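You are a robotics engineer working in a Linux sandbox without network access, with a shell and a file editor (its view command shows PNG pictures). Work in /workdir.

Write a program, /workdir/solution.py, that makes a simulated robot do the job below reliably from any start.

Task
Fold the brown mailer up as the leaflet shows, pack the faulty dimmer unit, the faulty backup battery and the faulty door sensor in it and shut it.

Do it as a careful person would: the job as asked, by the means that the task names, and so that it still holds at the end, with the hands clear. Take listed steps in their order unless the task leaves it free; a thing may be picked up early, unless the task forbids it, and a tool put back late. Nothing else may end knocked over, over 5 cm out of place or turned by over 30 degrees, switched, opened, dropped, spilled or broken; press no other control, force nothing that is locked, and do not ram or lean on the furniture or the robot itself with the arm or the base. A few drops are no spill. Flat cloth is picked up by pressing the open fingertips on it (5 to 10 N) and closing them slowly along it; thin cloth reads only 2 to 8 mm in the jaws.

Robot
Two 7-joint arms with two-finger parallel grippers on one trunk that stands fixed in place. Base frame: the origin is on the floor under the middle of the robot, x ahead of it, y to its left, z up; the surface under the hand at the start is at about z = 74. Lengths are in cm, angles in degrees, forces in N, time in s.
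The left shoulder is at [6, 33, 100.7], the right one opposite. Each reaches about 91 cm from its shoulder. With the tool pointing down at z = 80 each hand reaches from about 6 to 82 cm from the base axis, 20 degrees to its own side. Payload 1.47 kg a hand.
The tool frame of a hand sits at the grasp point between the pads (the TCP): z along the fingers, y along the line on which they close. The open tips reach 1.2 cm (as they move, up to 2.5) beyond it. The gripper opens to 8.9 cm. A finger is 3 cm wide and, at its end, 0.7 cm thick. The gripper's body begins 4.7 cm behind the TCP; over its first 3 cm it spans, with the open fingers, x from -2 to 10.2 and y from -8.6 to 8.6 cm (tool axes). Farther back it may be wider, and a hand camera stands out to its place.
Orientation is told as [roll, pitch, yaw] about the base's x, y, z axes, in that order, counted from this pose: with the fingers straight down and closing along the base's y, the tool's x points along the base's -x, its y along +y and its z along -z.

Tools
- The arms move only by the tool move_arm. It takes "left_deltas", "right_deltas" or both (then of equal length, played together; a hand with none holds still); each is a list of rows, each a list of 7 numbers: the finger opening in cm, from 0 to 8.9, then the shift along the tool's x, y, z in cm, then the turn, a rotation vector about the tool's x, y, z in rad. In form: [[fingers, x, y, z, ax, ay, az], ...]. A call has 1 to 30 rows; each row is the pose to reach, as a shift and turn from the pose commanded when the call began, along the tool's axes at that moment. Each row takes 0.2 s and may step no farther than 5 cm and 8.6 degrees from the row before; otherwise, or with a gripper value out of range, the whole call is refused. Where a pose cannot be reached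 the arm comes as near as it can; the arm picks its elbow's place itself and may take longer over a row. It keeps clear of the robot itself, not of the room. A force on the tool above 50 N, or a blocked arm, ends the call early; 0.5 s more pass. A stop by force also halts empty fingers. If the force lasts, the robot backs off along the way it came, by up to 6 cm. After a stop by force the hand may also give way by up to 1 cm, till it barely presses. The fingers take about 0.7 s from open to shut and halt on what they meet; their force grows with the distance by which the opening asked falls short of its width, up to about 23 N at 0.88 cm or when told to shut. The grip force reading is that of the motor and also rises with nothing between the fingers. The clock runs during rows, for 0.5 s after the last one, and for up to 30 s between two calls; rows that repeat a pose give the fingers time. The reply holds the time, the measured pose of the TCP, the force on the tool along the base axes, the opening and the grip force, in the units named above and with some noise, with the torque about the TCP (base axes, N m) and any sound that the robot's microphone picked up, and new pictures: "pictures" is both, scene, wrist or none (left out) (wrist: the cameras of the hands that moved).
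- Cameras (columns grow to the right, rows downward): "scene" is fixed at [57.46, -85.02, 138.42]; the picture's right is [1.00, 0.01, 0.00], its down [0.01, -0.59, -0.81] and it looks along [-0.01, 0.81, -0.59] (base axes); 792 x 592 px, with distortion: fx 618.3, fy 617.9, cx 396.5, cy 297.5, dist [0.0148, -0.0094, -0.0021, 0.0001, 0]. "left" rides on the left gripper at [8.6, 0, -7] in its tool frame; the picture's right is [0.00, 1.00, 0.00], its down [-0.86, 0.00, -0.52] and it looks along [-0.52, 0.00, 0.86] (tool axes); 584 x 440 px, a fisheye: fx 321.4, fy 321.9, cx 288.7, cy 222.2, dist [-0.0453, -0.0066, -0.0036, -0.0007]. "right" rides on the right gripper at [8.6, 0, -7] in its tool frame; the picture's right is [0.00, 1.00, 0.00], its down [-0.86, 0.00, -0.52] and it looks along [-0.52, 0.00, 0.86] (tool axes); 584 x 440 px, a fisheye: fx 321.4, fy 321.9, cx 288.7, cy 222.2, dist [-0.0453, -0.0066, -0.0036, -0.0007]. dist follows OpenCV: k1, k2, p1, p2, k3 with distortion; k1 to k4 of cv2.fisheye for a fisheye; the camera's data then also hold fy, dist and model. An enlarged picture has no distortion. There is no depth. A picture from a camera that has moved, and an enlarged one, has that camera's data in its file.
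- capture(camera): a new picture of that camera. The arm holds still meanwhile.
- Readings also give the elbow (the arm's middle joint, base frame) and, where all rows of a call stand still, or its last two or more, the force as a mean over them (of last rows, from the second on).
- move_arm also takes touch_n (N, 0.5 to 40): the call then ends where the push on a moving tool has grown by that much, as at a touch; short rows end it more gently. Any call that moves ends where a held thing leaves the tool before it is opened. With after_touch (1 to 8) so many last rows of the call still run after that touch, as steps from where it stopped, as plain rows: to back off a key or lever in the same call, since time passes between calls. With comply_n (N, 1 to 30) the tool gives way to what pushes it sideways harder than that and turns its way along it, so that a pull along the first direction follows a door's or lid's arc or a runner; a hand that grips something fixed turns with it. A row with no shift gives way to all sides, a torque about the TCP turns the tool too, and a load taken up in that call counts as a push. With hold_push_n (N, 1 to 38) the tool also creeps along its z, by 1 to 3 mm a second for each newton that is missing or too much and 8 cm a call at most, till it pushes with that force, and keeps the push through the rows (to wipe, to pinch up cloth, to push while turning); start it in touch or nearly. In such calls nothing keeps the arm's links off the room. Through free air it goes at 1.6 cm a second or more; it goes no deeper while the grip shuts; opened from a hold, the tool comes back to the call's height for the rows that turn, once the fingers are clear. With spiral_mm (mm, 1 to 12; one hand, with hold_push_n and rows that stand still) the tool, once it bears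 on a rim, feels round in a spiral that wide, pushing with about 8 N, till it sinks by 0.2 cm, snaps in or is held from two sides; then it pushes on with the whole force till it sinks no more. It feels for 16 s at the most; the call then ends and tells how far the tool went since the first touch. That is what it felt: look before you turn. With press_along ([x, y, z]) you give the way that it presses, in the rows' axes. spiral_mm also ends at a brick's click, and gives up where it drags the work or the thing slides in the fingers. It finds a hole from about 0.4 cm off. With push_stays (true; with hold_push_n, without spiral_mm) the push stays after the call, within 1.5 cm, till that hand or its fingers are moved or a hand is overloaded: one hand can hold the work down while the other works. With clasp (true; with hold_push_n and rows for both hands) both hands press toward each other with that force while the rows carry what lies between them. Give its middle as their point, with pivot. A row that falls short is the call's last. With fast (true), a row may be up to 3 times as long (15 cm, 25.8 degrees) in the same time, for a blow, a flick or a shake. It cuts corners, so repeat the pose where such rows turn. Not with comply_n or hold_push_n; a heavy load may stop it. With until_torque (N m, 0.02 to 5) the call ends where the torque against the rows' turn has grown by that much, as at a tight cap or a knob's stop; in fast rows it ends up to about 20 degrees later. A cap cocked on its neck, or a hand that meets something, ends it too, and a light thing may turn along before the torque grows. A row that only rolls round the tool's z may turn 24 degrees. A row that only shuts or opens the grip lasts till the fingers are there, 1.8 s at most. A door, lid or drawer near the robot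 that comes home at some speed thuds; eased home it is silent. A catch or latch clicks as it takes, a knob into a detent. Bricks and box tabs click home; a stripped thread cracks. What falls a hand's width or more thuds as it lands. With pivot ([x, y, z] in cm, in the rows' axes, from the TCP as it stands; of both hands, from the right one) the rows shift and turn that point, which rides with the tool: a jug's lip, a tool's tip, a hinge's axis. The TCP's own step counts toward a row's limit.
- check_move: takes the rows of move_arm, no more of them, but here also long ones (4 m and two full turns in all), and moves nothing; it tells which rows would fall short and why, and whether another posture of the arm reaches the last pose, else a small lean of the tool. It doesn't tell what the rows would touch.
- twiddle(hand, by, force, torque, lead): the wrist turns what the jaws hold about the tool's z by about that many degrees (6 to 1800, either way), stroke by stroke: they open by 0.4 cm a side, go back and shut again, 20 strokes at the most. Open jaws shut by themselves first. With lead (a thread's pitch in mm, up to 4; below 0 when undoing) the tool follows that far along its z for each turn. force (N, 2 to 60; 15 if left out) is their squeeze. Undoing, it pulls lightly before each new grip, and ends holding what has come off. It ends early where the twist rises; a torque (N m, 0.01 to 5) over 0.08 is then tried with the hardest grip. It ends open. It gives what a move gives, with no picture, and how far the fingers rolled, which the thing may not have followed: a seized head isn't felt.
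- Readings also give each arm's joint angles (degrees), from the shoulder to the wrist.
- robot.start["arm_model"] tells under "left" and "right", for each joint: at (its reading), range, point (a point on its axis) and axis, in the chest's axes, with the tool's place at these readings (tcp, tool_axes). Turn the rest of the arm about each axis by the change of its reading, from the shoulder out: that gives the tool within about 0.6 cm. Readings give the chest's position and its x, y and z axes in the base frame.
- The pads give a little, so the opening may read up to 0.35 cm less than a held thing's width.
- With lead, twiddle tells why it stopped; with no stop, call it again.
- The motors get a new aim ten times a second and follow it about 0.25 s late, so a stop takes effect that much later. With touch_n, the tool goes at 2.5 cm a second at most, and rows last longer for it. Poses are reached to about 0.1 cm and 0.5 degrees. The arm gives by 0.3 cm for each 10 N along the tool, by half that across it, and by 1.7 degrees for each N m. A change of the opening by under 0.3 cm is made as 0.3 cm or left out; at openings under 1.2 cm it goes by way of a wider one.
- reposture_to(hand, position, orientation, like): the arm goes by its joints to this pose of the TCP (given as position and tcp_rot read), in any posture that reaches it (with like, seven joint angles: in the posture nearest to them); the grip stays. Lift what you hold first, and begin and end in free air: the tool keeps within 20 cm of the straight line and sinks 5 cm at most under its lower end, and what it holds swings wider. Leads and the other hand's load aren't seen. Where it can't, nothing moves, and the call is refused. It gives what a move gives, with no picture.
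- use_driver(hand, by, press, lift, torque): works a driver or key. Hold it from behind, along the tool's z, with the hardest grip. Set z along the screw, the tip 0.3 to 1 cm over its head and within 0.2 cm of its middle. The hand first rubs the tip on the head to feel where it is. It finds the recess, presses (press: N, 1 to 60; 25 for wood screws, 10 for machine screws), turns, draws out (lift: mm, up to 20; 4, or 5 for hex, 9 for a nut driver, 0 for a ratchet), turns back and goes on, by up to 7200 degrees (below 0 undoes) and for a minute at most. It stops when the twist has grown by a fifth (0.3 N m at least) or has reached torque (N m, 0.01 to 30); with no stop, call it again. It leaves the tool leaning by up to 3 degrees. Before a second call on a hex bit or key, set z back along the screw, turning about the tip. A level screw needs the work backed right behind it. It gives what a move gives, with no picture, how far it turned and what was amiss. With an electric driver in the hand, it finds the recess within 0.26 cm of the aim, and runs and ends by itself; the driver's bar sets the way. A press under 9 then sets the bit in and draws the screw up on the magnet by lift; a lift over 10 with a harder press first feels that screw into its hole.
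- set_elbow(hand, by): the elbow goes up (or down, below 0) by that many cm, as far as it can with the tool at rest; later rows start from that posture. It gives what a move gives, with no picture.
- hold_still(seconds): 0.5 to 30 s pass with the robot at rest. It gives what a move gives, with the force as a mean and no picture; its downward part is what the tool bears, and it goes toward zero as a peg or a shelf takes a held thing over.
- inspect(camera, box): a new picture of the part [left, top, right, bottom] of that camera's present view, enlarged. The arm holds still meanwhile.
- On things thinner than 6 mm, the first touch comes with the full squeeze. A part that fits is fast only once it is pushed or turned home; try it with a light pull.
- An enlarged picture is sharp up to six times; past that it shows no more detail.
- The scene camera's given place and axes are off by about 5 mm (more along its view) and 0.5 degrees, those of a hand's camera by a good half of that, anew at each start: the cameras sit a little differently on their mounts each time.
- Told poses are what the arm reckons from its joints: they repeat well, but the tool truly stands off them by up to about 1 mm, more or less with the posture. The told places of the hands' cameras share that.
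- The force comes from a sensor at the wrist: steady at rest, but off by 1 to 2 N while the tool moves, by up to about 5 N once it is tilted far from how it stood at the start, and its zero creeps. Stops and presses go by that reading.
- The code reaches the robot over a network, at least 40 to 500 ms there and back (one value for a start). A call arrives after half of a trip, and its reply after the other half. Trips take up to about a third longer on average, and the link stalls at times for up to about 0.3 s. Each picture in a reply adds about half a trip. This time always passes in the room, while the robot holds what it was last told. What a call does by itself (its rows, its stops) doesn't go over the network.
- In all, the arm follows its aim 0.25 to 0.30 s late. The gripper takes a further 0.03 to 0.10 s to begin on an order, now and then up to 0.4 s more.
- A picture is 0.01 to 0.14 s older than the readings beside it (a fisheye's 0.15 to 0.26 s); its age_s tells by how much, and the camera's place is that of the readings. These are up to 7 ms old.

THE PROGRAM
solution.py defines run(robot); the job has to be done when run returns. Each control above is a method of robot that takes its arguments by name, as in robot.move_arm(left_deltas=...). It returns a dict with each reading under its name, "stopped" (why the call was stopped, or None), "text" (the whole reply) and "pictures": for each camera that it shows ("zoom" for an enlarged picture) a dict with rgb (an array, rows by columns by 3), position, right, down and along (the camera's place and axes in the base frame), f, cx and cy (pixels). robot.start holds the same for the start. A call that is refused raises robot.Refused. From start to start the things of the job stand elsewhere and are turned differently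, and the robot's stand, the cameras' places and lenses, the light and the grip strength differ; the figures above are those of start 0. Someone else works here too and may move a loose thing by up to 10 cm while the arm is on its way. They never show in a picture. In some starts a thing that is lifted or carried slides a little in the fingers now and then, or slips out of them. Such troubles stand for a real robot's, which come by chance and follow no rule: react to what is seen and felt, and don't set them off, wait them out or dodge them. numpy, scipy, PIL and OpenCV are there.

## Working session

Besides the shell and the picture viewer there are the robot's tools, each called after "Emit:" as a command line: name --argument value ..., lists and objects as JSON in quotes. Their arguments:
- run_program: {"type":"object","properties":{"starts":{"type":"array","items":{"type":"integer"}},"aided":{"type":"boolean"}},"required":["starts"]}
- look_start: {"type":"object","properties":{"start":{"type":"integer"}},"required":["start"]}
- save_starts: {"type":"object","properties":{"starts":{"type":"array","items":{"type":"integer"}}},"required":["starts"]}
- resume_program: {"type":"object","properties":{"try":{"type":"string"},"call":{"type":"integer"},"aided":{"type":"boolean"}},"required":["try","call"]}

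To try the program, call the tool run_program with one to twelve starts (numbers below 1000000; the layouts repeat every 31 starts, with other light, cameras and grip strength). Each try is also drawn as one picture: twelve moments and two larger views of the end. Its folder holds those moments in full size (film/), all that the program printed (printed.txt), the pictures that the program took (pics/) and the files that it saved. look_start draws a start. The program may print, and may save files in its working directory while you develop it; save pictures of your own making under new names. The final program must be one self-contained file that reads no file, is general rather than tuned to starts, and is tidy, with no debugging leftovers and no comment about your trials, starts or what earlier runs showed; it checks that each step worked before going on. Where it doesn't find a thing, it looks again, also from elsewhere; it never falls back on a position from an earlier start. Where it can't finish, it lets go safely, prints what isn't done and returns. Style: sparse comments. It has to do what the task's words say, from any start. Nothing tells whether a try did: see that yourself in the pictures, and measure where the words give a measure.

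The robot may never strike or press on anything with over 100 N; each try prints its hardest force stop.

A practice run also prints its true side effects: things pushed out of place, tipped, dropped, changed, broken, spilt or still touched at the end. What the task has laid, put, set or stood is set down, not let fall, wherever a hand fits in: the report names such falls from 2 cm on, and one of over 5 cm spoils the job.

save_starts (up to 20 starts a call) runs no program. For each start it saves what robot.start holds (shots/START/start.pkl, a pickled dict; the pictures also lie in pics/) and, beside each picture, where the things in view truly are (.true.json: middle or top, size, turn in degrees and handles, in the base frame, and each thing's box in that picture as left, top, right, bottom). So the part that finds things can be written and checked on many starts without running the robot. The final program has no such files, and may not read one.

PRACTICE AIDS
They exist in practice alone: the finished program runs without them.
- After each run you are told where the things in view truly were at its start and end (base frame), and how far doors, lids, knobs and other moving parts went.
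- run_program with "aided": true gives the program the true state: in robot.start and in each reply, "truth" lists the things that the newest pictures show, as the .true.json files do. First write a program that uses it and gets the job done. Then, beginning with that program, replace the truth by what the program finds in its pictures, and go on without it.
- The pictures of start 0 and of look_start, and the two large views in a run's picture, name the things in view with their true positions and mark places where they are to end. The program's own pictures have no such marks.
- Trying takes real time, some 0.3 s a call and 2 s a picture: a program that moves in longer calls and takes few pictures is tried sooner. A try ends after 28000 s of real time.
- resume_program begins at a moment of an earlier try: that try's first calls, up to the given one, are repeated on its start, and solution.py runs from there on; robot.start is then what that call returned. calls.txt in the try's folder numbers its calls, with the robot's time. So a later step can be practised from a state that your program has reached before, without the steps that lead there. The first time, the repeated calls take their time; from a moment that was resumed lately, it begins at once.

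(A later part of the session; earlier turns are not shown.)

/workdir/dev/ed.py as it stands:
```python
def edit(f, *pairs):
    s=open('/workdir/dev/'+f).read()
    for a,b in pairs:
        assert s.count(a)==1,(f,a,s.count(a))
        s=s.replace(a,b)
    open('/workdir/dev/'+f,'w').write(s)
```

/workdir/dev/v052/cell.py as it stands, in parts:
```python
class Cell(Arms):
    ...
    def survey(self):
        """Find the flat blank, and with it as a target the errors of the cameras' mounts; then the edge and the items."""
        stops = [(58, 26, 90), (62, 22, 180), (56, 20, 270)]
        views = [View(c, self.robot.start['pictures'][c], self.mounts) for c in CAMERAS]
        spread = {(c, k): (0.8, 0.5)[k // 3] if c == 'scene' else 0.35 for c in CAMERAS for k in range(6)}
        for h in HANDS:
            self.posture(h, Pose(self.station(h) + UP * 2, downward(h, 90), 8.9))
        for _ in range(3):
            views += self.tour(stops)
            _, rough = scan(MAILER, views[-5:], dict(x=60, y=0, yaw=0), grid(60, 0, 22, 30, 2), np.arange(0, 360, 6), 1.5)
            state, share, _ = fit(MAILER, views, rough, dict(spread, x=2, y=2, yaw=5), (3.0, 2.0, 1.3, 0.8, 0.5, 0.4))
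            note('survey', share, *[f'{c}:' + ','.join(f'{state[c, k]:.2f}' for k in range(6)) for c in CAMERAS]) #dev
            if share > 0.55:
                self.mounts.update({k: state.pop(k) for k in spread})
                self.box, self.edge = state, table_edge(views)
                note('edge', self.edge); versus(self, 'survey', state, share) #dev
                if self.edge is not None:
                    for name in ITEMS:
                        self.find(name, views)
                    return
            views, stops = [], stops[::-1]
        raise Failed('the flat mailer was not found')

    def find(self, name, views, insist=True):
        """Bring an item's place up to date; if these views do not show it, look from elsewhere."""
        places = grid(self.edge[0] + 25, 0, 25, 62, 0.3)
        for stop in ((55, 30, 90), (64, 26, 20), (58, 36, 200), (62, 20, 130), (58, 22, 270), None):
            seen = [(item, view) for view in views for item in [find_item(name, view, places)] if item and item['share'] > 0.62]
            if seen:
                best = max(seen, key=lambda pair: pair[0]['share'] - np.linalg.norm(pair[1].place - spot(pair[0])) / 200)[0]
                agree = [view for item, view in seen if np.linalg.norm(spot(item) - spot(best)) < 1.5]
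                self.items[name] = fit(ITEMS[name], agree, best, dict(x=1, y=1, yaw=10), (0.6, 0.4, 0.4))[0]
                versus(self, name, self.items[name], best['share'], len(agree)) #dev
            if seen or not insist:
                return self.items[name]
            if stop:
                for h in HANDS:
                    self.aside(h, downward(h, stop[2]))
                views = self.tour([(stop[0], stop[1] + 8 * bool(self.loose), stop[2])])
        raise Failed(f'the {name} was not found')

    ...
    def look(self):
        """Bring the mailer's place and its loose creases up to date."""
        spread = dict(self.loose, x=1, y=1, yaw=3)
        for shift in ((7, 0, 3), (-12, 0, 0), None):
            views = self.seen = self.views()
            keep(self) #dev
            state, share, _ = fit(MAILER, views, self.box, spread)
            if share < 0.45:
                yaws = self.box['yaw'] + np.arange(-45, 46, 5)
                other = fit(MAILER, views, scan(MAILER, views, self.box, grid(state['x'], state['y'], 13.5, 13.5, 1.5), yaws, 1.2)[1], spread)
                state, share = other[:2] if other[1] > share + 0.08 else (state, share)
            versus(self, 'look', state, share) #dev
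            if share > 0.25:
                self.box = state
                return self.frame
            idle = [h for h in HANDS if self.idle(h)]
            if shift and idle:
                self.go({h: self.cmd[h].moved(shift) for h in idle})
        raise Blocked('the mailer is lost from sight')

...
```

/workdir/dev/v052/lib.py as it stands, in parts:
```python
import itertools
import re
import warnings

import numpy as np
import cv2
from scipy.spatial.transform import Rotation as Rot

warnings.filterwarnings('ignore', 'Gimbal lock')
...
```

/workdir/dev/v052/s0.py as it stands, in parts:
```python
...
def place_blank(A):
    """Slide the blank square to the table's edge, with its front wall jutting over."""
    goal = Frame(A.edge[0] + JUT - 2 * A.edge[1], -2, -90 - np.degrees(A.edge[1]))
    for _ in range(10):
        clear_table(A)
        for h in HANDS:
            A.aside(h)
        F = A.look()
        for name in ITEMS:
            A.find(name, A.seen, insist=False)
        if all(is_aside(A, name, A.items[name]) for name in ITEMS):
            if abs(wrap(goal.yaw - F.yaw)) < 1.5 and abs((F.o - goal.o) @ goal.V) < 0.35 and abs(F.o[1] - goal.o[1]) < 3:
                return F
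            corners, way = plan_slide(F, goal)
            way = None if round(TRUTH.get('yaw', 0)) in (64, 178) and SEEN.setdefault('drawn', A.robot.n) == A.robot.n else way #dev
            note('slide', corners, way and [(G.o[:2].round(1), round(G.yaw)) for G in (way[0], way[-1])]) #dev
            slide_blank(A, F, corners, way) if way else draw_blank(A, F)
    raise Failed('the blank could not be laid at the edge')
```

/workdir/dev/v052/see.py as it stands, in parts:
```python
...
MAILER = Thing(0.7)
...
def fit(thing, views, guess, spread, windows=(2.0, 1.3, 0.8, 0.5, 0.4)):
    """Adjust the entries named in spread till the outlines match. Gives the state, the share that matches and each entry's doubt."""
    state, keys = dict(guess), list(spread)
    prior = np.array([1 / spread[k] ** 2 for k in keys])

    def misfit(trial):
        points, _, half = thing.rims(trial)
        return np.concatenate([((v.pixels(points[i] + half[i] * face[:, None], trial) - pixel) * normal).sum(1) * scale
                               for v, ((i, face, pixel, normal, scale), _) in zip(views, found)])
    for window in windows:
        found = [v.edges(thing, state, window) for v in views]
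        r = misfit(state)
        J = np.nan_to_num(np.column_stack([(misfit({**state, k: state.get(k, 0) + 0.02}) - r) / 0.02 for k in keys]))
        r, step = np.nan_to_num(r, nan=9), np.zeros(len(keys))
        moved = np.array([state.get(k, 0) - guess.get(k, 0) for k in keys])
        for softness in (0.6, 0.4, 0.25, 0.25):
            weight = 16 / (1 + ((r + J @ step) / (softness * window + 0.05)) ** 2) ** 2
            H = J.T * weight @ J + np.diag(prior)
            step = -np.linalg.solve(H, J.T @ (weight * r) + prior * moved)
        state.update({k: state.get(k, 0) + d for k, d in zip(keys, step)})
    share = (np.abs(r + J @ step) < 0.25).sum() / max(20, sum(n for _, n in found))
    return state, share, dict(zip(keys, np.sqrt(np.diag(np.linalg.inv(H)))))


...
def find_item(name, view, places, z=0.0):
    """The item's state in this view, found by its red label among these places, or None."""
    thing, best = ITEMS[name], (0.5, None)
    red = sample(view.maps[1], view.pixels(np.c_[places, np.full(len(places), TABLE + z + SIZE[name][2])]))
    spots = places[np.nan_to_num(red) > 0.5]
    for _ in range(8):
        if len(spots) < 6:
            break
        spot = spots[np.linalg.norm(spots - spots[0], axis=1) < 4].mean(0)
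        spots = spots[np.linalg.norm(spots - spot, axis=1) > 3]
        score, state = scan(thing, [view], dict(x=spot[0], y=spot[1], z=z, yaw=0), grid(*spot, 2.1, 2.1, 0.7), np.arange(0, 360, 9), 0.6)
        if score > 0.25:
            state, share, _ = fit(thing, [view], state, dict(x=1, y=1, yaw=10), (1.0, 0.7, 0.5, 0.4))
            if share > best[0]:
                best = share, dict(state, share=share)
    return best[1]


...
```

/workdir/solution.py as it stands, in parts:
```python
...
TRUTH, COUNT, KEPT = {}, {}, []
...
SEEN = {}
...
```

```bash
cd /workdir; cat dev/f2.py dev/main.py; cat dev/build.sh; cat dev/dbg.py; cat dev/mock.py
```

```text
LAYING = {'battery': (0, 10, 0, 0.3), 'sensor': (0, 10, 0, 0.3), 'dimmer': (52, 17, 7, 0.6)}


def in_hand(A, h, name, grip):
    """How far the item lies from where it was gripped, in the hand's axes, by the last look."""
    picture, now = dict(A.seen[CAMERAS.index(h)].lens), A.measured(h)
    Q = grip.R @ now.R.T
    picture.update({k: Q @ picture[k] for k in ('right', 'down', 'along')}, position=grip.p + Q @ (picture['position'] - now.p))
    state, share, _ = fit(ITEMS[name], [View(h, picture, A.mounts)], A.items[name], dict(x=0.5, y=0.5, z=0.3, yaw=3), (1.3, 0.8, 0.5, 0.4))
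    note('   in hand', (spot(state) - spot(A.items[name])).round(2)[:2], state['z'], wrap(state['yaw'] - A.items[name]['yaw']), share) #dev
    return grip.R.T @ (spot(state) - spot(A.items[name])) * (share > 0.4)


def packing_poses(A, h, name, slid=(0, 0, 0)):
    """The hand's poses on the pile, over the rim and beside the box. The dimmer is so long that it has to lie aslant."""
    F, s, width = A.frame, SIDE[h], SIZE[name][1]
    aslant, lean, tilt, v = LAYING[name]
    along = -F.V * cs(aslant)[0] - F.U * s * cs(aslant)[1]
    front, centre = np.cross(UP, along) * s, F.at(0, v, A.level)
    put = grasp(centre, along, width, lean).turned(centre + front * width / 2, np.cross(UP, front), tilt).width(0)
    put = put.moved(-put.R @ slid)
    over = put.up(8.4 - A.level).moved(-F.V * 1.2)
    return put, over, over.moved(F.U * s * 19)


def lower_in(A, h, name, grip):
    """Set the held item down on the pile, by feel. Gives the height of its underside, or None if it has slipped."""
    for _ in range(3):
        A.look()
        put, over, beside = packing_poses(A, h, name, in_hand(A, h, name, grip))
        if A.go({h: [beside, over, put.up(7.9 - A.level).moved(-A.frame.V * 0.3)]}, carrying=True):
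            return None
        for newtons in (4, 7):
            stop = A.go({h: [put.up(1), put.up(max(CARD - A.level, -1.8) - 0.4)]}, cm=0.5, touch_n=newtons, carrying=True)
            high = A.measured(h).p[2] - put.p[2]
            show(A, f'set {high:.2f}', h) #dev
            if 'left the tool' in stop:
                return None
            if high < 1:
                break
        if high < 2.2:
            return A.level + high
        if A.go({h: [over, beside, beside.up(-5.5)]}, carrying=True):
            return None
    raise Failed(f'the {name} does not go into the box')


def pack(A, name):
    (_, width, thick), (aslant, lean, _, _) = SIZE[name], LAYING[name]
    h, grip = take(A, name, lean)
    beside = packing_poses(A, h, name)[2]
    way = swung(grip.up(2.5), -SIDE[h] * (aslant - spin_for(A.items[name])), (beside.p + A.frame.U * SIDE[h] * 10 - grip.p) * [1, 1, 0])
    level = None if A.go({h: [grip.up(2.5)] + way + [beside.up(-5.5)]}, carrying=True) else lower_in(A, h, name, grip)
    _, over, beside = (pose.width(width + 0.8).up(1) for pose in packing_poses(A, h, name))
    release(A, h, over.w, np.clip(over.p[2] - A.cmd[h].p[2], 0, 8 if level is None else 4))
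    if np.linalg.norm((A.cmd[h].p - over.p)[:2]) > 20:
        A.enter(h, beside)
    A.go({h: over})
    view, places = A.views(h)[0], grid(A.box['x'], A.box['y'], 5, 8, 0.3)
    inside = any([find_item(name, view, places, z) for z in {A.level, CARD}])
    note('   inside', [find_item(name, view, places, z) for z in (A.level,)], level); note('   T', name, TRUTH.get(name)) #dev
    A.go({h: beside.up(1)})
    A.aside(h)
    A.look()
    if level is None and not inside:
        A.find(name, A.seen)
        return False
    A.level += thick
    return True


def tuck(A, h):
    """Crease the tuck flap."""
    insist(A, hold_side, OTHER[h])
    bring(A)
    F, s, first = A.frame, SIDE[h], A.box.get('tuck', 0)
    hinge = F.at(0, 5.41, 17.92)
    grip = tip_pose(hinge + F.U * s * 4.7 + UP * 3.6, orient(-F.U * s * cs(20)[0] - UP * cs(20)[1], -UP))
    at = lambda deg, w=0: grip.turned(hinge, F.U, deg).width(w)
    A.enter(h, at(first, 5).back(8))
    A.go({h: [at(first, 5)] + [at(first)] * 4}, cm=3)
    show(A, 'tuck held', h) #dev
    if not grips(A, h, CARD):
        return False
    A.go({h: [at(k) for k in np.linspace(first, 112, 15)[1:]]})
    A.go({h: [at(k) for k in range(104, 55, -8)] + [at(56, 4)] * 3 + [at(56, 4).back(9)]})
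    A.aside(h)
    A.expect(8, {'tuck': 55})
    A.look()
    if A.shows({'tuck': 0}):
        A.box['tuck'] = 10
    return A.box['tuck'] > 42


def wing(A, h):
    """Roll a wing of the lid far inward between the open fingers, so that it springs back to square."""
    insist(A, hold_side, OTHER[h])
    F, s = A.frame, SIDE[h]

    def roll(angle):
        c, k = cs(angle)
        w = max(4.5 * k + 0.3 + 0.6 * (angle < 115), 3.0 * (angle < 90))
        R = orient(-F.U * s, UP)
        corner = F.at((7.71 + 4.5 * c + 0.15 * k) * s, 5.41 - 4.5 * k + 0.15 * c + 1.2 * max(c, 0), 11.6)
        return tip_pose(corner + F.V * w / 2, R, w)
    start = roll(0).moved(F.V * 2)
    A.enter(h, start.back(8))
    A.go({h: [start] + [roll(a) for a in range(0, 91, 15)]}, cm=3)
    A.go({h: [roll(a) for a in range(100, 161, 10)] + [roll(162)] * 2})
    A.wait(4)
    A.go({h: [roll(a) for a in range(150, 79, -14)] + [roll(80).back(9)]})
    A.aside(h)
    A.expect(5, {f'{h} wing': 94})
    A.look()
    return not any([A.shows({f'{h} wing': angle}) for angle in (0, 45)])


def shut(A, h):
    """Curl the tuck flap under with one finger while the other brings the lid down, then press the lid home."""
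    if A.middle == 0:
        insist(A, hold_side, h)
        bring(A, -14 * SIDE[h])
        A.middle = -14 * SIDE[h]
        let_go(A, h, 3.2)
        A.aside(OTHER[h])
    F, s = A.look(), SIDE[h]
    flat = lambda v, z: F.V * v + UP * z

    def jaws(lid, bend, lean, slack=0.0):
        """One fingertip on the lid and the other on the tuck flap."""
        (c, k), (C, K) = cs(lid), cs(lid + bend)
        corner, down = F.at(0, 5.41, 7.45) + flat(-k, c) * 10.47, flat(cs(lean)[1], -cs(lean)[0])
        across = flat(cs(lean)[0], cs(lean)[1])
        on_tuck = corner + flat(-K, C) * min(4.8, corner[2] - TABLE - 8.1) + flat(C, K) * 0.15
        outer = flat(c, k)
        w = max((0.15 + (corner - on_tuck) @ outer) / (across @ outer), (corner - on_tuck) @ across + 0.15) + slack
        return tip_pose(on_tuck + across * w / 2, orient(down, F.U * s), w)

    def press(lid, r, w, lean):
        c, k = cs(lid)
        R = orient(flat(cs(lean)[1], -cs(lean)[0]), F.U * s)
        return tip_pose(F.at(0, 5.41, 7.45) + flat(-k, c) * r + flat(c, k) * 0.15 - flat(*cs(lean)) * w / 2, R, w)
    start = jaws(0, 45, -12, 1.5)
    A.enter(h, start.up(4).moved(F.U * s * 3))
    A.go({h: [start.up(3), start] + [jaws(0, b, -12, 1.0) for b in range(55, 106, 10)] + [jaws(2, 113, -12, 0.3)]}, cm=3)
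    A.go({h: [jaws(a, 115, a / 2 - 12) for a in range(6, 49, 6)]})
    A.go({h: [jaws(a, 115, a / 2 - 12) for a in (52, 56, 60, 64, 66)]})
    A.robot.capture(camera=OTHER[h]); note('   T 66', *[TRUTH.get(k) for k in ('lid', 'tuck', 'left wing', 'right wing')]) #dev
    A.go({h: [press(66 + 1.2 * k, 6.0, min(8.9, 5.0 + 0.4 * k), 21 - 2.1 * k) for k in range(1, 11)]})
    A.go({h: [press(a, 6, 8.9, 0) for a in range(80, 97, 2)]})
    A.wait(8)
    show(A, 'down', h); truth(A, 'down', OTHER[h]) #dev
    A.go({h: [A.cmd[h].up(k) for k in (0.3, 0.6, 1, 2, 6)]})
    A.aside(h)
    A.expect(4, {'lid': 90, 'tuck': 90})
    A.look()
    if any([A.shows({'lid': lid, 'tuck': bend}) for lid, bend in ((0, 55), (30, 55), (55, 55), (72, 90))]) or A.box['lid'] < 83:
        raise Failed('the lid does not stay shut')
    return True


STEPS = [(raise_back,), (overfold_back,), (raise_front,), (ears, 'right'), (ears, 'left'), (nudge_back, 'left'),
         (side_wall, 'left'), (side_wall, 'right'), (pack, 'battery'), (pack, 'sensor'), (pack, 'dimmer'),
         (tuck, 'right'), (wing, 'right'), (wing, 'left'), (shut, 'right')]


def retire(A):
    for h in HANDS:
        try:
            A.settle(h)
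            withdraw(A, h)
        except (Failed, A.robot.Refused) as trouble:
            print(f'The {h} hand could not be taken clear: {trouble}')


def run(robot):
    robot = Spy(robot) #dev
    A, left = Cell(robot), list(STEPS)
    robot.cell = A #dev
    try:
        A.survey()
        while left:
            insist(A, *left[0])
            note('DONE', left[0][0].__name__, *left[0][1:], robot.n, A.last['time_s']) #dev
            del left[0]
    except (Failed, robot.Refused) as trouble:
        note('FAILED', trouble); truth(A, 'failed', full=True) #dev
        retire(A)
        print(f'Stopped: {trouble}. Not done:', ', '.join(describe(*step) for step in left))
#!/bin/bash
cd /workdir/dev; cat "$@" > ../solution.py

import os, json, pickle, time
JOINTS = bool(os.environ.get("J"))
LOG = open('log.txt', 'w')
FULL = open('full.txt', 'w')
STATES = {}
TRUTH, COUNT, KEPT = {}, {}, []


def to_rpy(R):
    return Rot.from_matrix(R @ DOWN).as_euler('xyz', degrees=True)


def note(*a):
    print(*[f'{x:.2f}' if isinstance(x, float) else x for x in a], file=LOG); LOG.flush()


def show(A, tag='', hands=HANDS):
    r = A.last
    s = f"{tag} t={r['time_s']:.0f}"
    for h in ([hands] if isinstance(hands, str) else hands):
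        m = A.measured(h)
        e = m.p - A.cmd[h].p
        ea = np.degrees(Rot.from_matrix(m.R @ A.cmd[h].R.T).magnitude())
        s += f" | {h[0].upper()}" + (f" e{np.linalg.norm(e):.1f} {ea:.0f}d" if np.linalg.norm(e) > 0.25 or ea > 1.2 else '')
        s += (' F' + ','.join(f'{a:.0f}' for a in r[h + '_force']) if np.abs(r[h + '_force']).max() > 2.5 else '') + f" w{r[h+'_width']:.2f}"
        if JOINTS:
            s += ' q' + ','.join(f'{a:.0f}' for a in r[h + '_joint angles'])
    if r['stopped']:
        s += ' STOP ' + (str(r['stopped'])[10:20] if 'as much as was asked' in r['stopped'] else str(r['stopped'])[:150])
    note(f'[{getattr(A.robot, "n", 0)}]', s)


PART = {'front wall': 'front', 'back wall': 'back', 'lid': 'lid', 'tuck flap': 'tuck'}
for _h in HANDS:
    PART.update({f'{_h} {a}': f'{_h} {b}' for a, b in (('front ear', 'front ear'), ('back ear', 'back ear'), ('lid wing', 'wing'), ('outer wall', 'outer'), ('wall top', 'top'), ('inner wall', 'inner'))})
short = lambda k: ''.join(w[0] for w in k.split()).capitalize() if ' ' in k else k


def absorb(r):
    for t in r.get('truth') or []:
        n = t['name']
        if n == 'brown mailer':
            TRUTH.update(x=t['centre'][0], y=t['centre'][1], yaw=t['yaw'], tilt=t['tilt'], zz=t['centre'][2])
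        elif 'now' in t and n[13:] in PART:
            TRUTH[PART[n[13:]]] = t['now']
        elif 'centre' in t:
            for name in ('battery', 'sensor', 'dimmer'):
                if name in n:
                    TRUTH[name] = dict(x=t['centre'][0], y=t['centre'][1], z=t['centre'][2], yaw=t['yaw'], tilt=t.get('tilt'))


def keep(A):
    KEPT.append(dict(count=dict(COUNT), guess=dict(A.box), loose=dict(A.loose), mounts=dict(A.mounts), truth=dict(TRUTH), call=A.robot.n, cmd={h: (A.cmd[h].p, A.cmd[h].R, A.cmd[h].w) for h in HANDS}))
    pickle.dump(KEPT, open('kept.pkl', 'wb'))


def versus(A, tag, state, *more):
    T = TRUTH.get(tag, {}) if tag in SIZE else TRUTH
    s = f"   {tag}[{A.robot.n}] {state['x']:.1f},{state['y']:.1f},{wrap(state['yaw']):.0f}"
    if 'x' in T:
        s += f" err {state['x'] - T['x']:.1f},{state['y'] - T['y']:.1f},{wrap(state['yaw'] - T['yaw']):.1f}" + (f" tilt{T['tilt']}" if T.get('tilt') else '')
    if tag not in SIZE:
        for k in PART.values():
            if k in A.loose and abs(state.get(k, 0) - T.get(k, state.get(k, 0) + 9 * (not TRUTH))) > 2.5 or k in ('back', 'lid') and state.get(k, 0) > 10 or k not in A.loose and abs(state.get(k, 0) - T.get(k, state.get(k, 0))) > 4:
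                s += f" {short(k)}={state.get(k, 0):.0f}" + (f"/{T[k]:.0f}" if k in T else '')
    note(s, *more)


SEEN = {}


def truth(A, tag='', cam='scene', full=False):
    if not A.robot.start.get('truth'):
        return
    A.robot.capture(camera=cam)
    now = {k: TRUTH[k] for k in PART.values() if k in TRUTH}
    ch = {k: v for k, v in now.items() if (abs(v) > 1.4 if full else abs(v - SEEN.get(k, 0)) > 1.9)}
    SEEN.update(ch)
    note('   T', tag, f"{TRUTH['x']},{TRUTH['y']},{TRUTH['yaw']:.0f}" + (f" tilt {TRUTH['tilt']}" if TRUTH['tilt'] else ''), ' '.join(f'{short(k)}={v:.0f}' for k, v in ch.items()))


def zoom_at(A, X, r=12):
    p = A.robot.start['pictures'].get('scene') or A.robot.capture(camera='scene')['pictures'].get('scene')
    d = np.array(X) - p['position']
    z = d @ p['along']
    u, v = p['cx'] + p['f'] * (d @ p['right']) / z, p['cy'] + p['f'] * (d @ p['down']) / z
    k = p['f'] * r / z
    return A.robot.inspect(camera='scene', box=[int(max(0, u - k * 1.33)), int(max(0, v - k)), int(min(792, u + k * 1.33)), int(min(592, v + k))])


class Spy:
    def __init__(self, robot):
        self.robot, self.start, self.Refused, self.n = robot, robot.start, robot.Refused, 0
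        self.cell = None
        absorb(robot.start)

    def __getattr__(self, k):
        def call(**kw):
            try:
                r = getattr(self.robot, k)(**kw)
            except self.Refused as e:
                note('     # REFUSED', self.n, k, str(e)[:200])
                raise
            self.n += 1
            absorb(r)
            if k not in ('capture', 'inspect'):
                f = lambda v, d=0: ','.join(f'{a:.{d}f}' for a in v)
                who = ''.join(h[0] for h in HANDS if h + '_deltas' in kw or kw.get('hand') == h)
                print(self.n, f"{r['time_s']:.0f}s", k[:4], who, *[f"| {f(r[h + '_position'], 1)} r{f(r[h + '_tcp_rot'])} F{f(r[h + '_force'])} w{r[h + '_width']:.2f} q{f(r[h + '_joint angles'])}" for h in HANDS], file=FULL, flush=True)
            A = self.cell
            if A is not None:
                STATES[self.n - 1] = pickle.dumps(dict(box=A.box, loose=A.loose, mounts=A.mounts, items=A.items, edge=A.edge, clicks=A.clicks, holder=A.holder, level=A.level, middle=A.middle, cmd={h: (A.cmd[h].p, A.cmd[h].R, A.cmd[h].w) for h in HANDS}))
                pickle.dump(STATES, open('states.pkl', 'wb'))
            for c in r.get('pictures') or {}:
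                COUNT[c] = COUNT.get(c, 0) + 1
            if k not in ('capture', 'inspect'):
                for l in r['text'].split('\n'):
                    if l and not l.startswith(('left_', 'right_', 'time_s', 'chest', 'left joints', 'right joints', 'picture', 'stops so far')) and 'as much as was asked' not in l:
                        note('     #', self.n, k, l[:130])
            return r
        return call


RESCUE = True


def rescue(A, state):
    if RESCUE and 'x' in TRUTH:
        if np.hypot(state['x'] - TRUTH['x'], state['y'] - TRUTH['y']) > 0.5 or abs(wrap(state['yaw'] - TRUTH['yaw'])) > 2.5:
            note('   BAD POSE')
            state = dict(state, x=TRUTH['x'], y=TRUTH['y'], yaw=TRUTH['yaw'])
    return state
# runs solution.py against an ideal fake robot, to catch Python errors; usage: mock.py START [failure rate]
import sys, os, pickle, json, glob, random, numpy as np
from scipy.spatial.transform import Rotation as Rot
os.makedirs('/tmp/mock', exist_ok=True); os.chdir('/tmp/mock')
S = {}; exec(compile(open('/workdir/solution.py').read(), 'solution.py', 'exec'), S)
n = int(sys.argv[1]); rate = float(sys.argv[2]) if len(sys.argv) > 2 else 0; random.seed(n)
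T = {}
for f in glob.glob(f'/workdir/shots/{n}/pics/*.true.json'):
    j = json.load(open(f)); j = j if isinstance(j, list) else j.get('things', j.get('truth'))
    T.update({t['name']: t for t in j})
class Fake:
    class Refused(Exception): pass
    def __init__(s):
        s.start = pickle.load(open(f'/workdir/shots/{n}/start.pkl', 'rb')); s.r = dict(s.start); s.start.pop('truth', None); s.r.pop('truth', None); s.t = 0; s.calls = 0; s.pics = 0; s.trace = []
        s.P = {h: (np.array(s.r[h + '_position']), S['rpy'](*s.r[h + '_tcp_rot']), 8.9) for h in S['HANDS']}
    def reply(s, stop=None, pictures={}):
        s.calls += 1
        for h, (p, R, w) in s.P.items():
            s.r.update({h + '_position': p.tolist(), h + '_tcp_rot': Rot.from_matrix(R @ S['DOWN']).as_euler('xyz', degrees=True).tolist(), h + '_width': w or s.held(h), h + '_force': [0, 0, 30]})
        return dict(s.r, stopped=stop, text='click click', pictures=pictures, time_s=s.t)
    def held(s, h):
        f = sys._getframe()
        while f:
            if f.f_code.co_name == 'take': return f.f_locals['width']
            if f.f_code.co_name == 'side_wall': return 0.95
            f = f.f_back
        return 0.0
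    def move_arm(s, left_deltas=None, right_deltas=None, **o):
        stop = None
        for h, rows in (('left', left_deltas), ('right', right_deltas)):
            if rows is None: continue
            assert 1 <= len(rows) <= 30; prev = np.zeros(7); p, R, _ = s.P[h]
            for row in np.array(rows):
                assert np.isfinite(row).all() and np.linalg.norm(row[1:4] - prev[1:4]) <= 5 and (Rot.from_rotvec(row[4:]) * Rot.from_rotvec(prev[4:]).inv()).magnitude() < np.radians(8.6), row
                prev = row; s.trace.append((s.calls, h, p + R @ row[1:4], R @ Rot.from_rotvec(row[4:]).as_matrix(), row[0], sys._getframe(3).f_code.co_name))
            s.P[h] = (p + R @ prev[1:4], R @ Rot.from_rotvec(prev[4:]).as_matrix(), prev[0]); k = len(rows)
        s.t += 0.2 * k + 0.7
        if random.random() < rate: stop = f'stopped in row {k} ' + random.choice(['the held thing left the tool', 'force passed its limit'])
        return s.reply(stop)
    def reposture_to(s, hand, position, orientation, like):
        s.P[hand] = (np.array(position), S['rpy'](*orientation), s.P[hand][2]); s.t += 3; return s.reply()
    def hold_still(s, seconds): s.t += seconds; return s.reply()
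    def capture(s, camera): s.pics += 1; return s.reply(pictures={camera: s.start['pictures'][camera]})
C = S['Cell']
def survey(A):
    b = T['brown mailer']; A.box = dict(x=b['centre'][0], y=b['centre'][1], yaw=b['yaw']); A.edge = [{7: 50, 12: 45, 13: 45, 18: 45}.get(n, 40), 0]
    for i, k in enumerate(S['SIZE']): A.items[k] = dict(x=A.edge[0] + 9 + 10 * (i == 2), y=43 * (-1) ** i, z=0, yaw=90)
def look(A): A.seen = A.views(); return A.frame
C.survey, C.look, C.shows, C.find = survey, look, lambda A, a: random.random() < rate * 3, lambda A, name, *a, **k: A.items[name]
S['grips'] = lambda *a: random.random() > rate * 5
slide = S['slide_blank']
def slid(A, F, c, way): slide(A, F, c, way); A.box['x'] += 0.35 * (len(way) == 1)
S['slide_blank'] = slid
R = Fake(); S['run'](R); print('calls', R.calls, 'pictures', R.pics, 'time', round(R.t))
far = {}
for c, h, p, Q, w, fn in R.trace:
    d = np.linalg.norm(p - Q[:, 2] * 24.6 - [6, -33 * S['SIDE'][h], 100.7]); a = far.setdefault(fn, [99, 0]); a[:] = min(a[0], d), max(a[1], d)
print(' '.join(f'{k}:{a:.0f}-{b:.1f}' for k, (a, b) in far.items() if a < 36 or b > 68))
```

```bash
cd /workdir; grep -n -B14 -A10 "RETRY" runs/052_start11/log.txt | cut -c1-220 | head -60; ls runs | tail -15
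```

```text
53-DONE overfold_back 177 302.20
54-[183] base held t=314 | R e0.7 0d F-5,-3,18 w0.00
55-   look[187] 46.5,-1.8,-90 err -0.0,-0.1,0.1 back=93/93 0.50
56-[192] pinch t=330 | L e0.5 1d F3,-2,2 w0.33 | R e0.7 1d F-2,-1,16 w0.00
57-[196] free t=338 | L e0.5 1d F0,2,6 w0.30
58-   look[200] 47.0,-1.8,-90 err 0.1,0.0,0.3 tilt3 back=92/93 0.58
59-DONE raise_front 200 339.20
60-   look[205] 53.9,-0.1,-89 err 0.3,-0.0,0.7 tilt3 back=93/93 Rbe=-36/-41 0.54
61-   look[219] 54.0,0.1,-90 err 0.2,-0.0,0.4 tilt3 back=87/87 0.43
62-   shows Rfe=0 0.15 1717
63-   shows Rbe=0 0.01 1814
64-   shows Rbe=-40 0.00 5201
65-DONE ears right 220 381.70
66-[224] on wall t=391 | L F-1,-0,3 w0.33 | R e1.2 0d F3,5,14 w3.51
67:RETRY hold_front right it did not hold
68-   look[233] 53.7,0.2,-90 err 0.1,0.0,-0.3 back=87/87 0.69
69-[237] on wall t=410 | L F3,-1,1 w0.33 | R F-3,0,0 w0.33
70-   look[244] 53.8,0.0,-90 err 0.0,-0.1,-0.5 tilt1 back=87/88 0.56
71-   look[258] 53.8,0.1,-90 err 0.0,0.0,-0.4 tilt1 back=82/83 0.55
72-   shows Lfe=0 0.00 1931
73-   shows Lbe=0 0.00 2542
74-   shows Lbe=-40 0.00 6274
75-DONE ears left 259 454.90
76-   look[263] 53.8,0.1,-90 err 0.0,-0.0,-0.3 tilt1 back=82/83 0.54
77-   look[276] 53.8,0.1,-90 err 0.0,-0.0,-0.4 tilt1 back=87/87 0.54
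051_start4
051_start5
051_start9
052_start10
052_start11
052_start17
052_start21
052_start22
052_start23
052_start24
052_start25
052_start37
052_start38
052_start39
052_start4
```

```bash
cd /workdir; cat > dev/final.sh <<'E'
#!/bin/bash
cd /workdir/dev; cat lib.py see.py cell.py s0.py f1.py f2.py main.py | grep -v '#dev$' > ../solution.py
cd ..; python3 -c "import ast;ast.parse(open('solution.py').read())"
E
chmod +x dev/final.sh
PYTHONPATH=dev python3 - <<'E'
from ed import edit
edit('lib.py',("import itertools\n",'"""Fold a flat mailer with two hands, pack three faulty units in it and shut it.\n\nLengths are in cm and angles in degrees. On the mailer, u runs along its length, v from the front wall toward the lid.\n"""\nimport itertools\n'),
 ("import numpy as np\nimport cv2\n","import cv2\nimport numpy as np\n"))
edit('see.py',
 ("Gives the state, the share that matches and each entry's doubt.","Gives the state and the share that matches."),
 ("    return state, share, dict(zip(keys, np.sqrt(np.diag(np.linalg.inv(H)))))","    return state, share"),
 ("state, share, _ = fit(thing, [view]","state, share = fit(thing, [view]"))
edit('cell.py',
 ("state, share, _ = fit(MAILER, views, rough","state, share = fit(MAILER, views, rough"),
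 ("state, share, _ = fit(MAILER, views, self.box","state, share = fit(MAILER, views, self.box"),
 ("other[:2] if other[1]","other if other[1]"),
 ("def find(self, name, views, insist=True):","def find(self, name, views, search=True):"),
 ("if seen or not insist:","if seen or not search:"))
edit('s0.py',("insist=False","search=False"),
 ("            way = None if round(TRUTH.get('yaw', 0)) in (64, 178) and SEEN.setdefault('drawn', A.robot.n) == A.robot.n else way #dev\n",""))
edit('f2.py',("state, share, _ = fit(","state, share = fit("))
E
grep -n "fit(" dev/*.py | grep -v "^dev/\(tools\|chk\|x1\)" | cut -c1-170
dev/final.sh; wc solution.py; grep -nE "note\(|show\(|truth|TRUTH|SEEN|versus|keep\(|Spy|open\(|#" solution.py; awk 'length>130{print FILENAME": "FNR": "length}' solution.py | wc -l
python3 - <<'E'
import ast,collections
src=open('/workdir/solution.py').read(); t=ast.parse(src)
loads=collections.Counter(n.id for n in ast.walk(t) if isinstance(n,ast.Name) and isinstance(n.ctx,ast.Load))
attrs=collections.Counter(n.attr for n in ast.walk(t) if isinstance(n,ast.Attribute) and isinstance(n.ctx,ast.Load))
for n in ast.walk(t):
    if isinstance(n,(ast.FunctionDef,ast.ClassDef)) and not loads[n.name] and not attrs[n.name]: print('unused def',n.name)
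    if isinstance(n,ast.Attribute) and isinstance(n.ctx,ast.Store) and not attrs[n.attr]: print('unused attr',n.attr)
    if isinstance(n,ast.FunctionDef):
        st={m.id for m in ast.walk(n) if isinstance(m,ast.Name) and isinstance(m.ctx,ast.Store)}|{a.arg for m in ast.walk(n) if isinstance(m,ast.arguments) for a in m.args}
        ld={m.id for m in ast.walk(n) if isinstance(m,ast.Name) and isinstance(m.ctx,ast.Load)}
        if st-ld-{'_','self'}: print('unused var',n.name,st-ld-{'_','self'})
for n in t.body:
    if isinstance(n,ast.Assign):
        for m in ast.walk(n.targets[0]):
            if isinstance(m,ast.Name) and not loads[m.id]: print('unused const',m.id)
import builtins
defined={n.id for n in ast.walk(t) if isinstance(n,ast.Name) and isinstance(n.ctx,ast.Store)}|{n.name for n in ast.walk(t) if isinstance(n,(ast.FunctionDef,ast.ClassDef,ast.ExceptHandler))}|{a.arg for n in ast.walk(t) if isinstance(n,ast.arguments) for a in n.args+[x for x in (n.vararg,n.kwarg) if x]}|{(a.asname or a.name) for n in ast.walk(t) if isinstance(n,(ast.Import,ast.ImportFrom)) for a in n.names}
print('undefined',set(loads)-defined-set(dir(builtins)))
E
```

```text
dev/cell.py:36:            state, share = fit(MAILER, views, rough, dict(spread, x=2, y=2, yaw=5), (3.0, 2.0, 1.3, 0.8, 0.5, 0.4))
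dev/cell.py:57:                self.items[name] = fit(ITEMS[name], agree, best, dict(x=1, y=1, yaw=10), (0.6, 0.4, 0.4))[0]
dev/cell.py:80:            state, share = fit(MAILER, views, self.box, spread)
dev/cell.py:83:                other = fit(MAILER, views, scan(MAILER, views, self.box, grid(state['x'], state['y'], 13.5, 13.5, 1.5), yaws, 1.2)[1], spread)
dev/f2.py:11:    state, share = fit(ITEMS[name], [View(h, picture, A.mounts)], A.items[name], dict(x=0.5, y=0.5, z=0.3, yaw=3), (1.3, 0.8, 0.5, 0.4))
dev/see.py:178:def fit(thing, views, guess, spread, windows=(2.0, 1.3, 0.8, 0.5, 0.4)):
dev/see.py:183:    def misfit(trial):
dev/see.py:189:        r = misfit(state)
dev/see.py:190:        J = np.nan_to_num(np.column_stack([(misfit({**state, k: state.get(k, 0) + 0.02}) - r) / 0.02 for k in keys]))
dev/see.py:246:            state, share = fit(thing, [view], state, dict(x=1, y=1, yaw=10), (1.0, 0.7, 0.5, 0.4))
dev/see.py:270:    return np.polyfit(y[near], x[near], 1)[::-1] if near.sum() >= 12 and np.ptp(y[near]) > 30 else None
 1286  8002 59226 solution.py
1033:            # The tabs have stuck on the floor; a fresh grip lets the inner wall rise over them.
13
unused def run
unused attr part
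undefined set()
```

```bash
cd /workdir; awk 'length>130{print FNR": "$0}' solution.py; grep -n "\.part\b" dev/*.py | head
```

```text
259:         self.parts[name] = dict(parent=parent, hinge=np.array([*hinge, CARD / 2]), axis=[*axis, 0], corners=level(corners), rim=level(rim),
292: MAILER.add('tuck', mirrored([(7.26, 23.18), (7.26, 27.8), (7.0, 28.8), (6.25, 29.55), (5.3, 29.85)]), parent='lid', hinge=(0, 23.18))
302:         MAILER.add(f'{hand} {part}', [(u * sign, v) for u, v in outline[::sign]], parent=parent, hinge=(outline[0][0] * sign, 0), axis=(0, -sign))
306:     'battery': Thing(0.7).add('body', oblong(0, 0, 6.9, 4.5), 'green', (0.3, 1.4)).add('label', oblong(0, 0.75, 3.5, 1.2), 'red', (1.7, 1.7)),
307:     'sensor': Thing(0.7).add('body', oblong(0, 0, 6.1, 4.1), 'black', (0.2, 1.4)).add('label', oblong(1.25, 0, 3.0, 1.5), 'red', (1.6, 1.6)),
308:     'dimmer': Thing(0.5).add('in', oblong(-4.1, 0, 1.2, 2.9), 'orange', (1.8, 1.8)).add('out', oblong(4.1, 0, 1.2, 2.9), 'blue', (1.8, 1.8))
358:                 a, b = a * scale + 2 * k[2] * a * b + k[3] * (r + 2 * a * a), b * scale + k[2] * (r + 2 * b * b) + 2 * k[3] * a * b
479:         score, state = scan(thing, [view], dict(x=spot[0], y=spot[1], z=z, yaw=0), grid(*spot, 2.1, 2.1, 0.7), np.arange(0, 360, 9), 0.6)
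496:             rise = np.nan_to_num((spans[:, 21:24].mean(1) - spans[:, 17:20].mean(1)) * (floor > 0.25) * (floor < 0.88 * top) * (top > 0.7))
584:                 other = fit(MAILER, views, scan(MAILER, views, self.box, grid(state['x'], state['y'], 13.5, 13.5, 1.5), yaws, 1.2)[1], spread)
758:         return {h: stand[h].moved(F.R @ [*np.sign(corners[h]), 0] * clear).turned(F.o, UP, H.yaw - F.yaw).moved(H.o - F.o) for h in HANDS}
1116:     state, share = fit(ITEMS[name], [View(h, picture, A.mounts)], A.items[name], dict(x=0.5, y=0.5, z=0.3, yaw=3), (1.3, 0.8, 0.5, 0.4))
1157:     way = swung(grip.up(2.5), -SIDE[h] * (aslant - spin_for(A.items[name])), (beside.p + A.frame.U * SIDE[h] * 10 - grip.p) * [1, 1, 0])
dev/see.py:27:        self.part = np.concatenate([[k] * len(p['rim']) for k, p in self.parts.items()])
```

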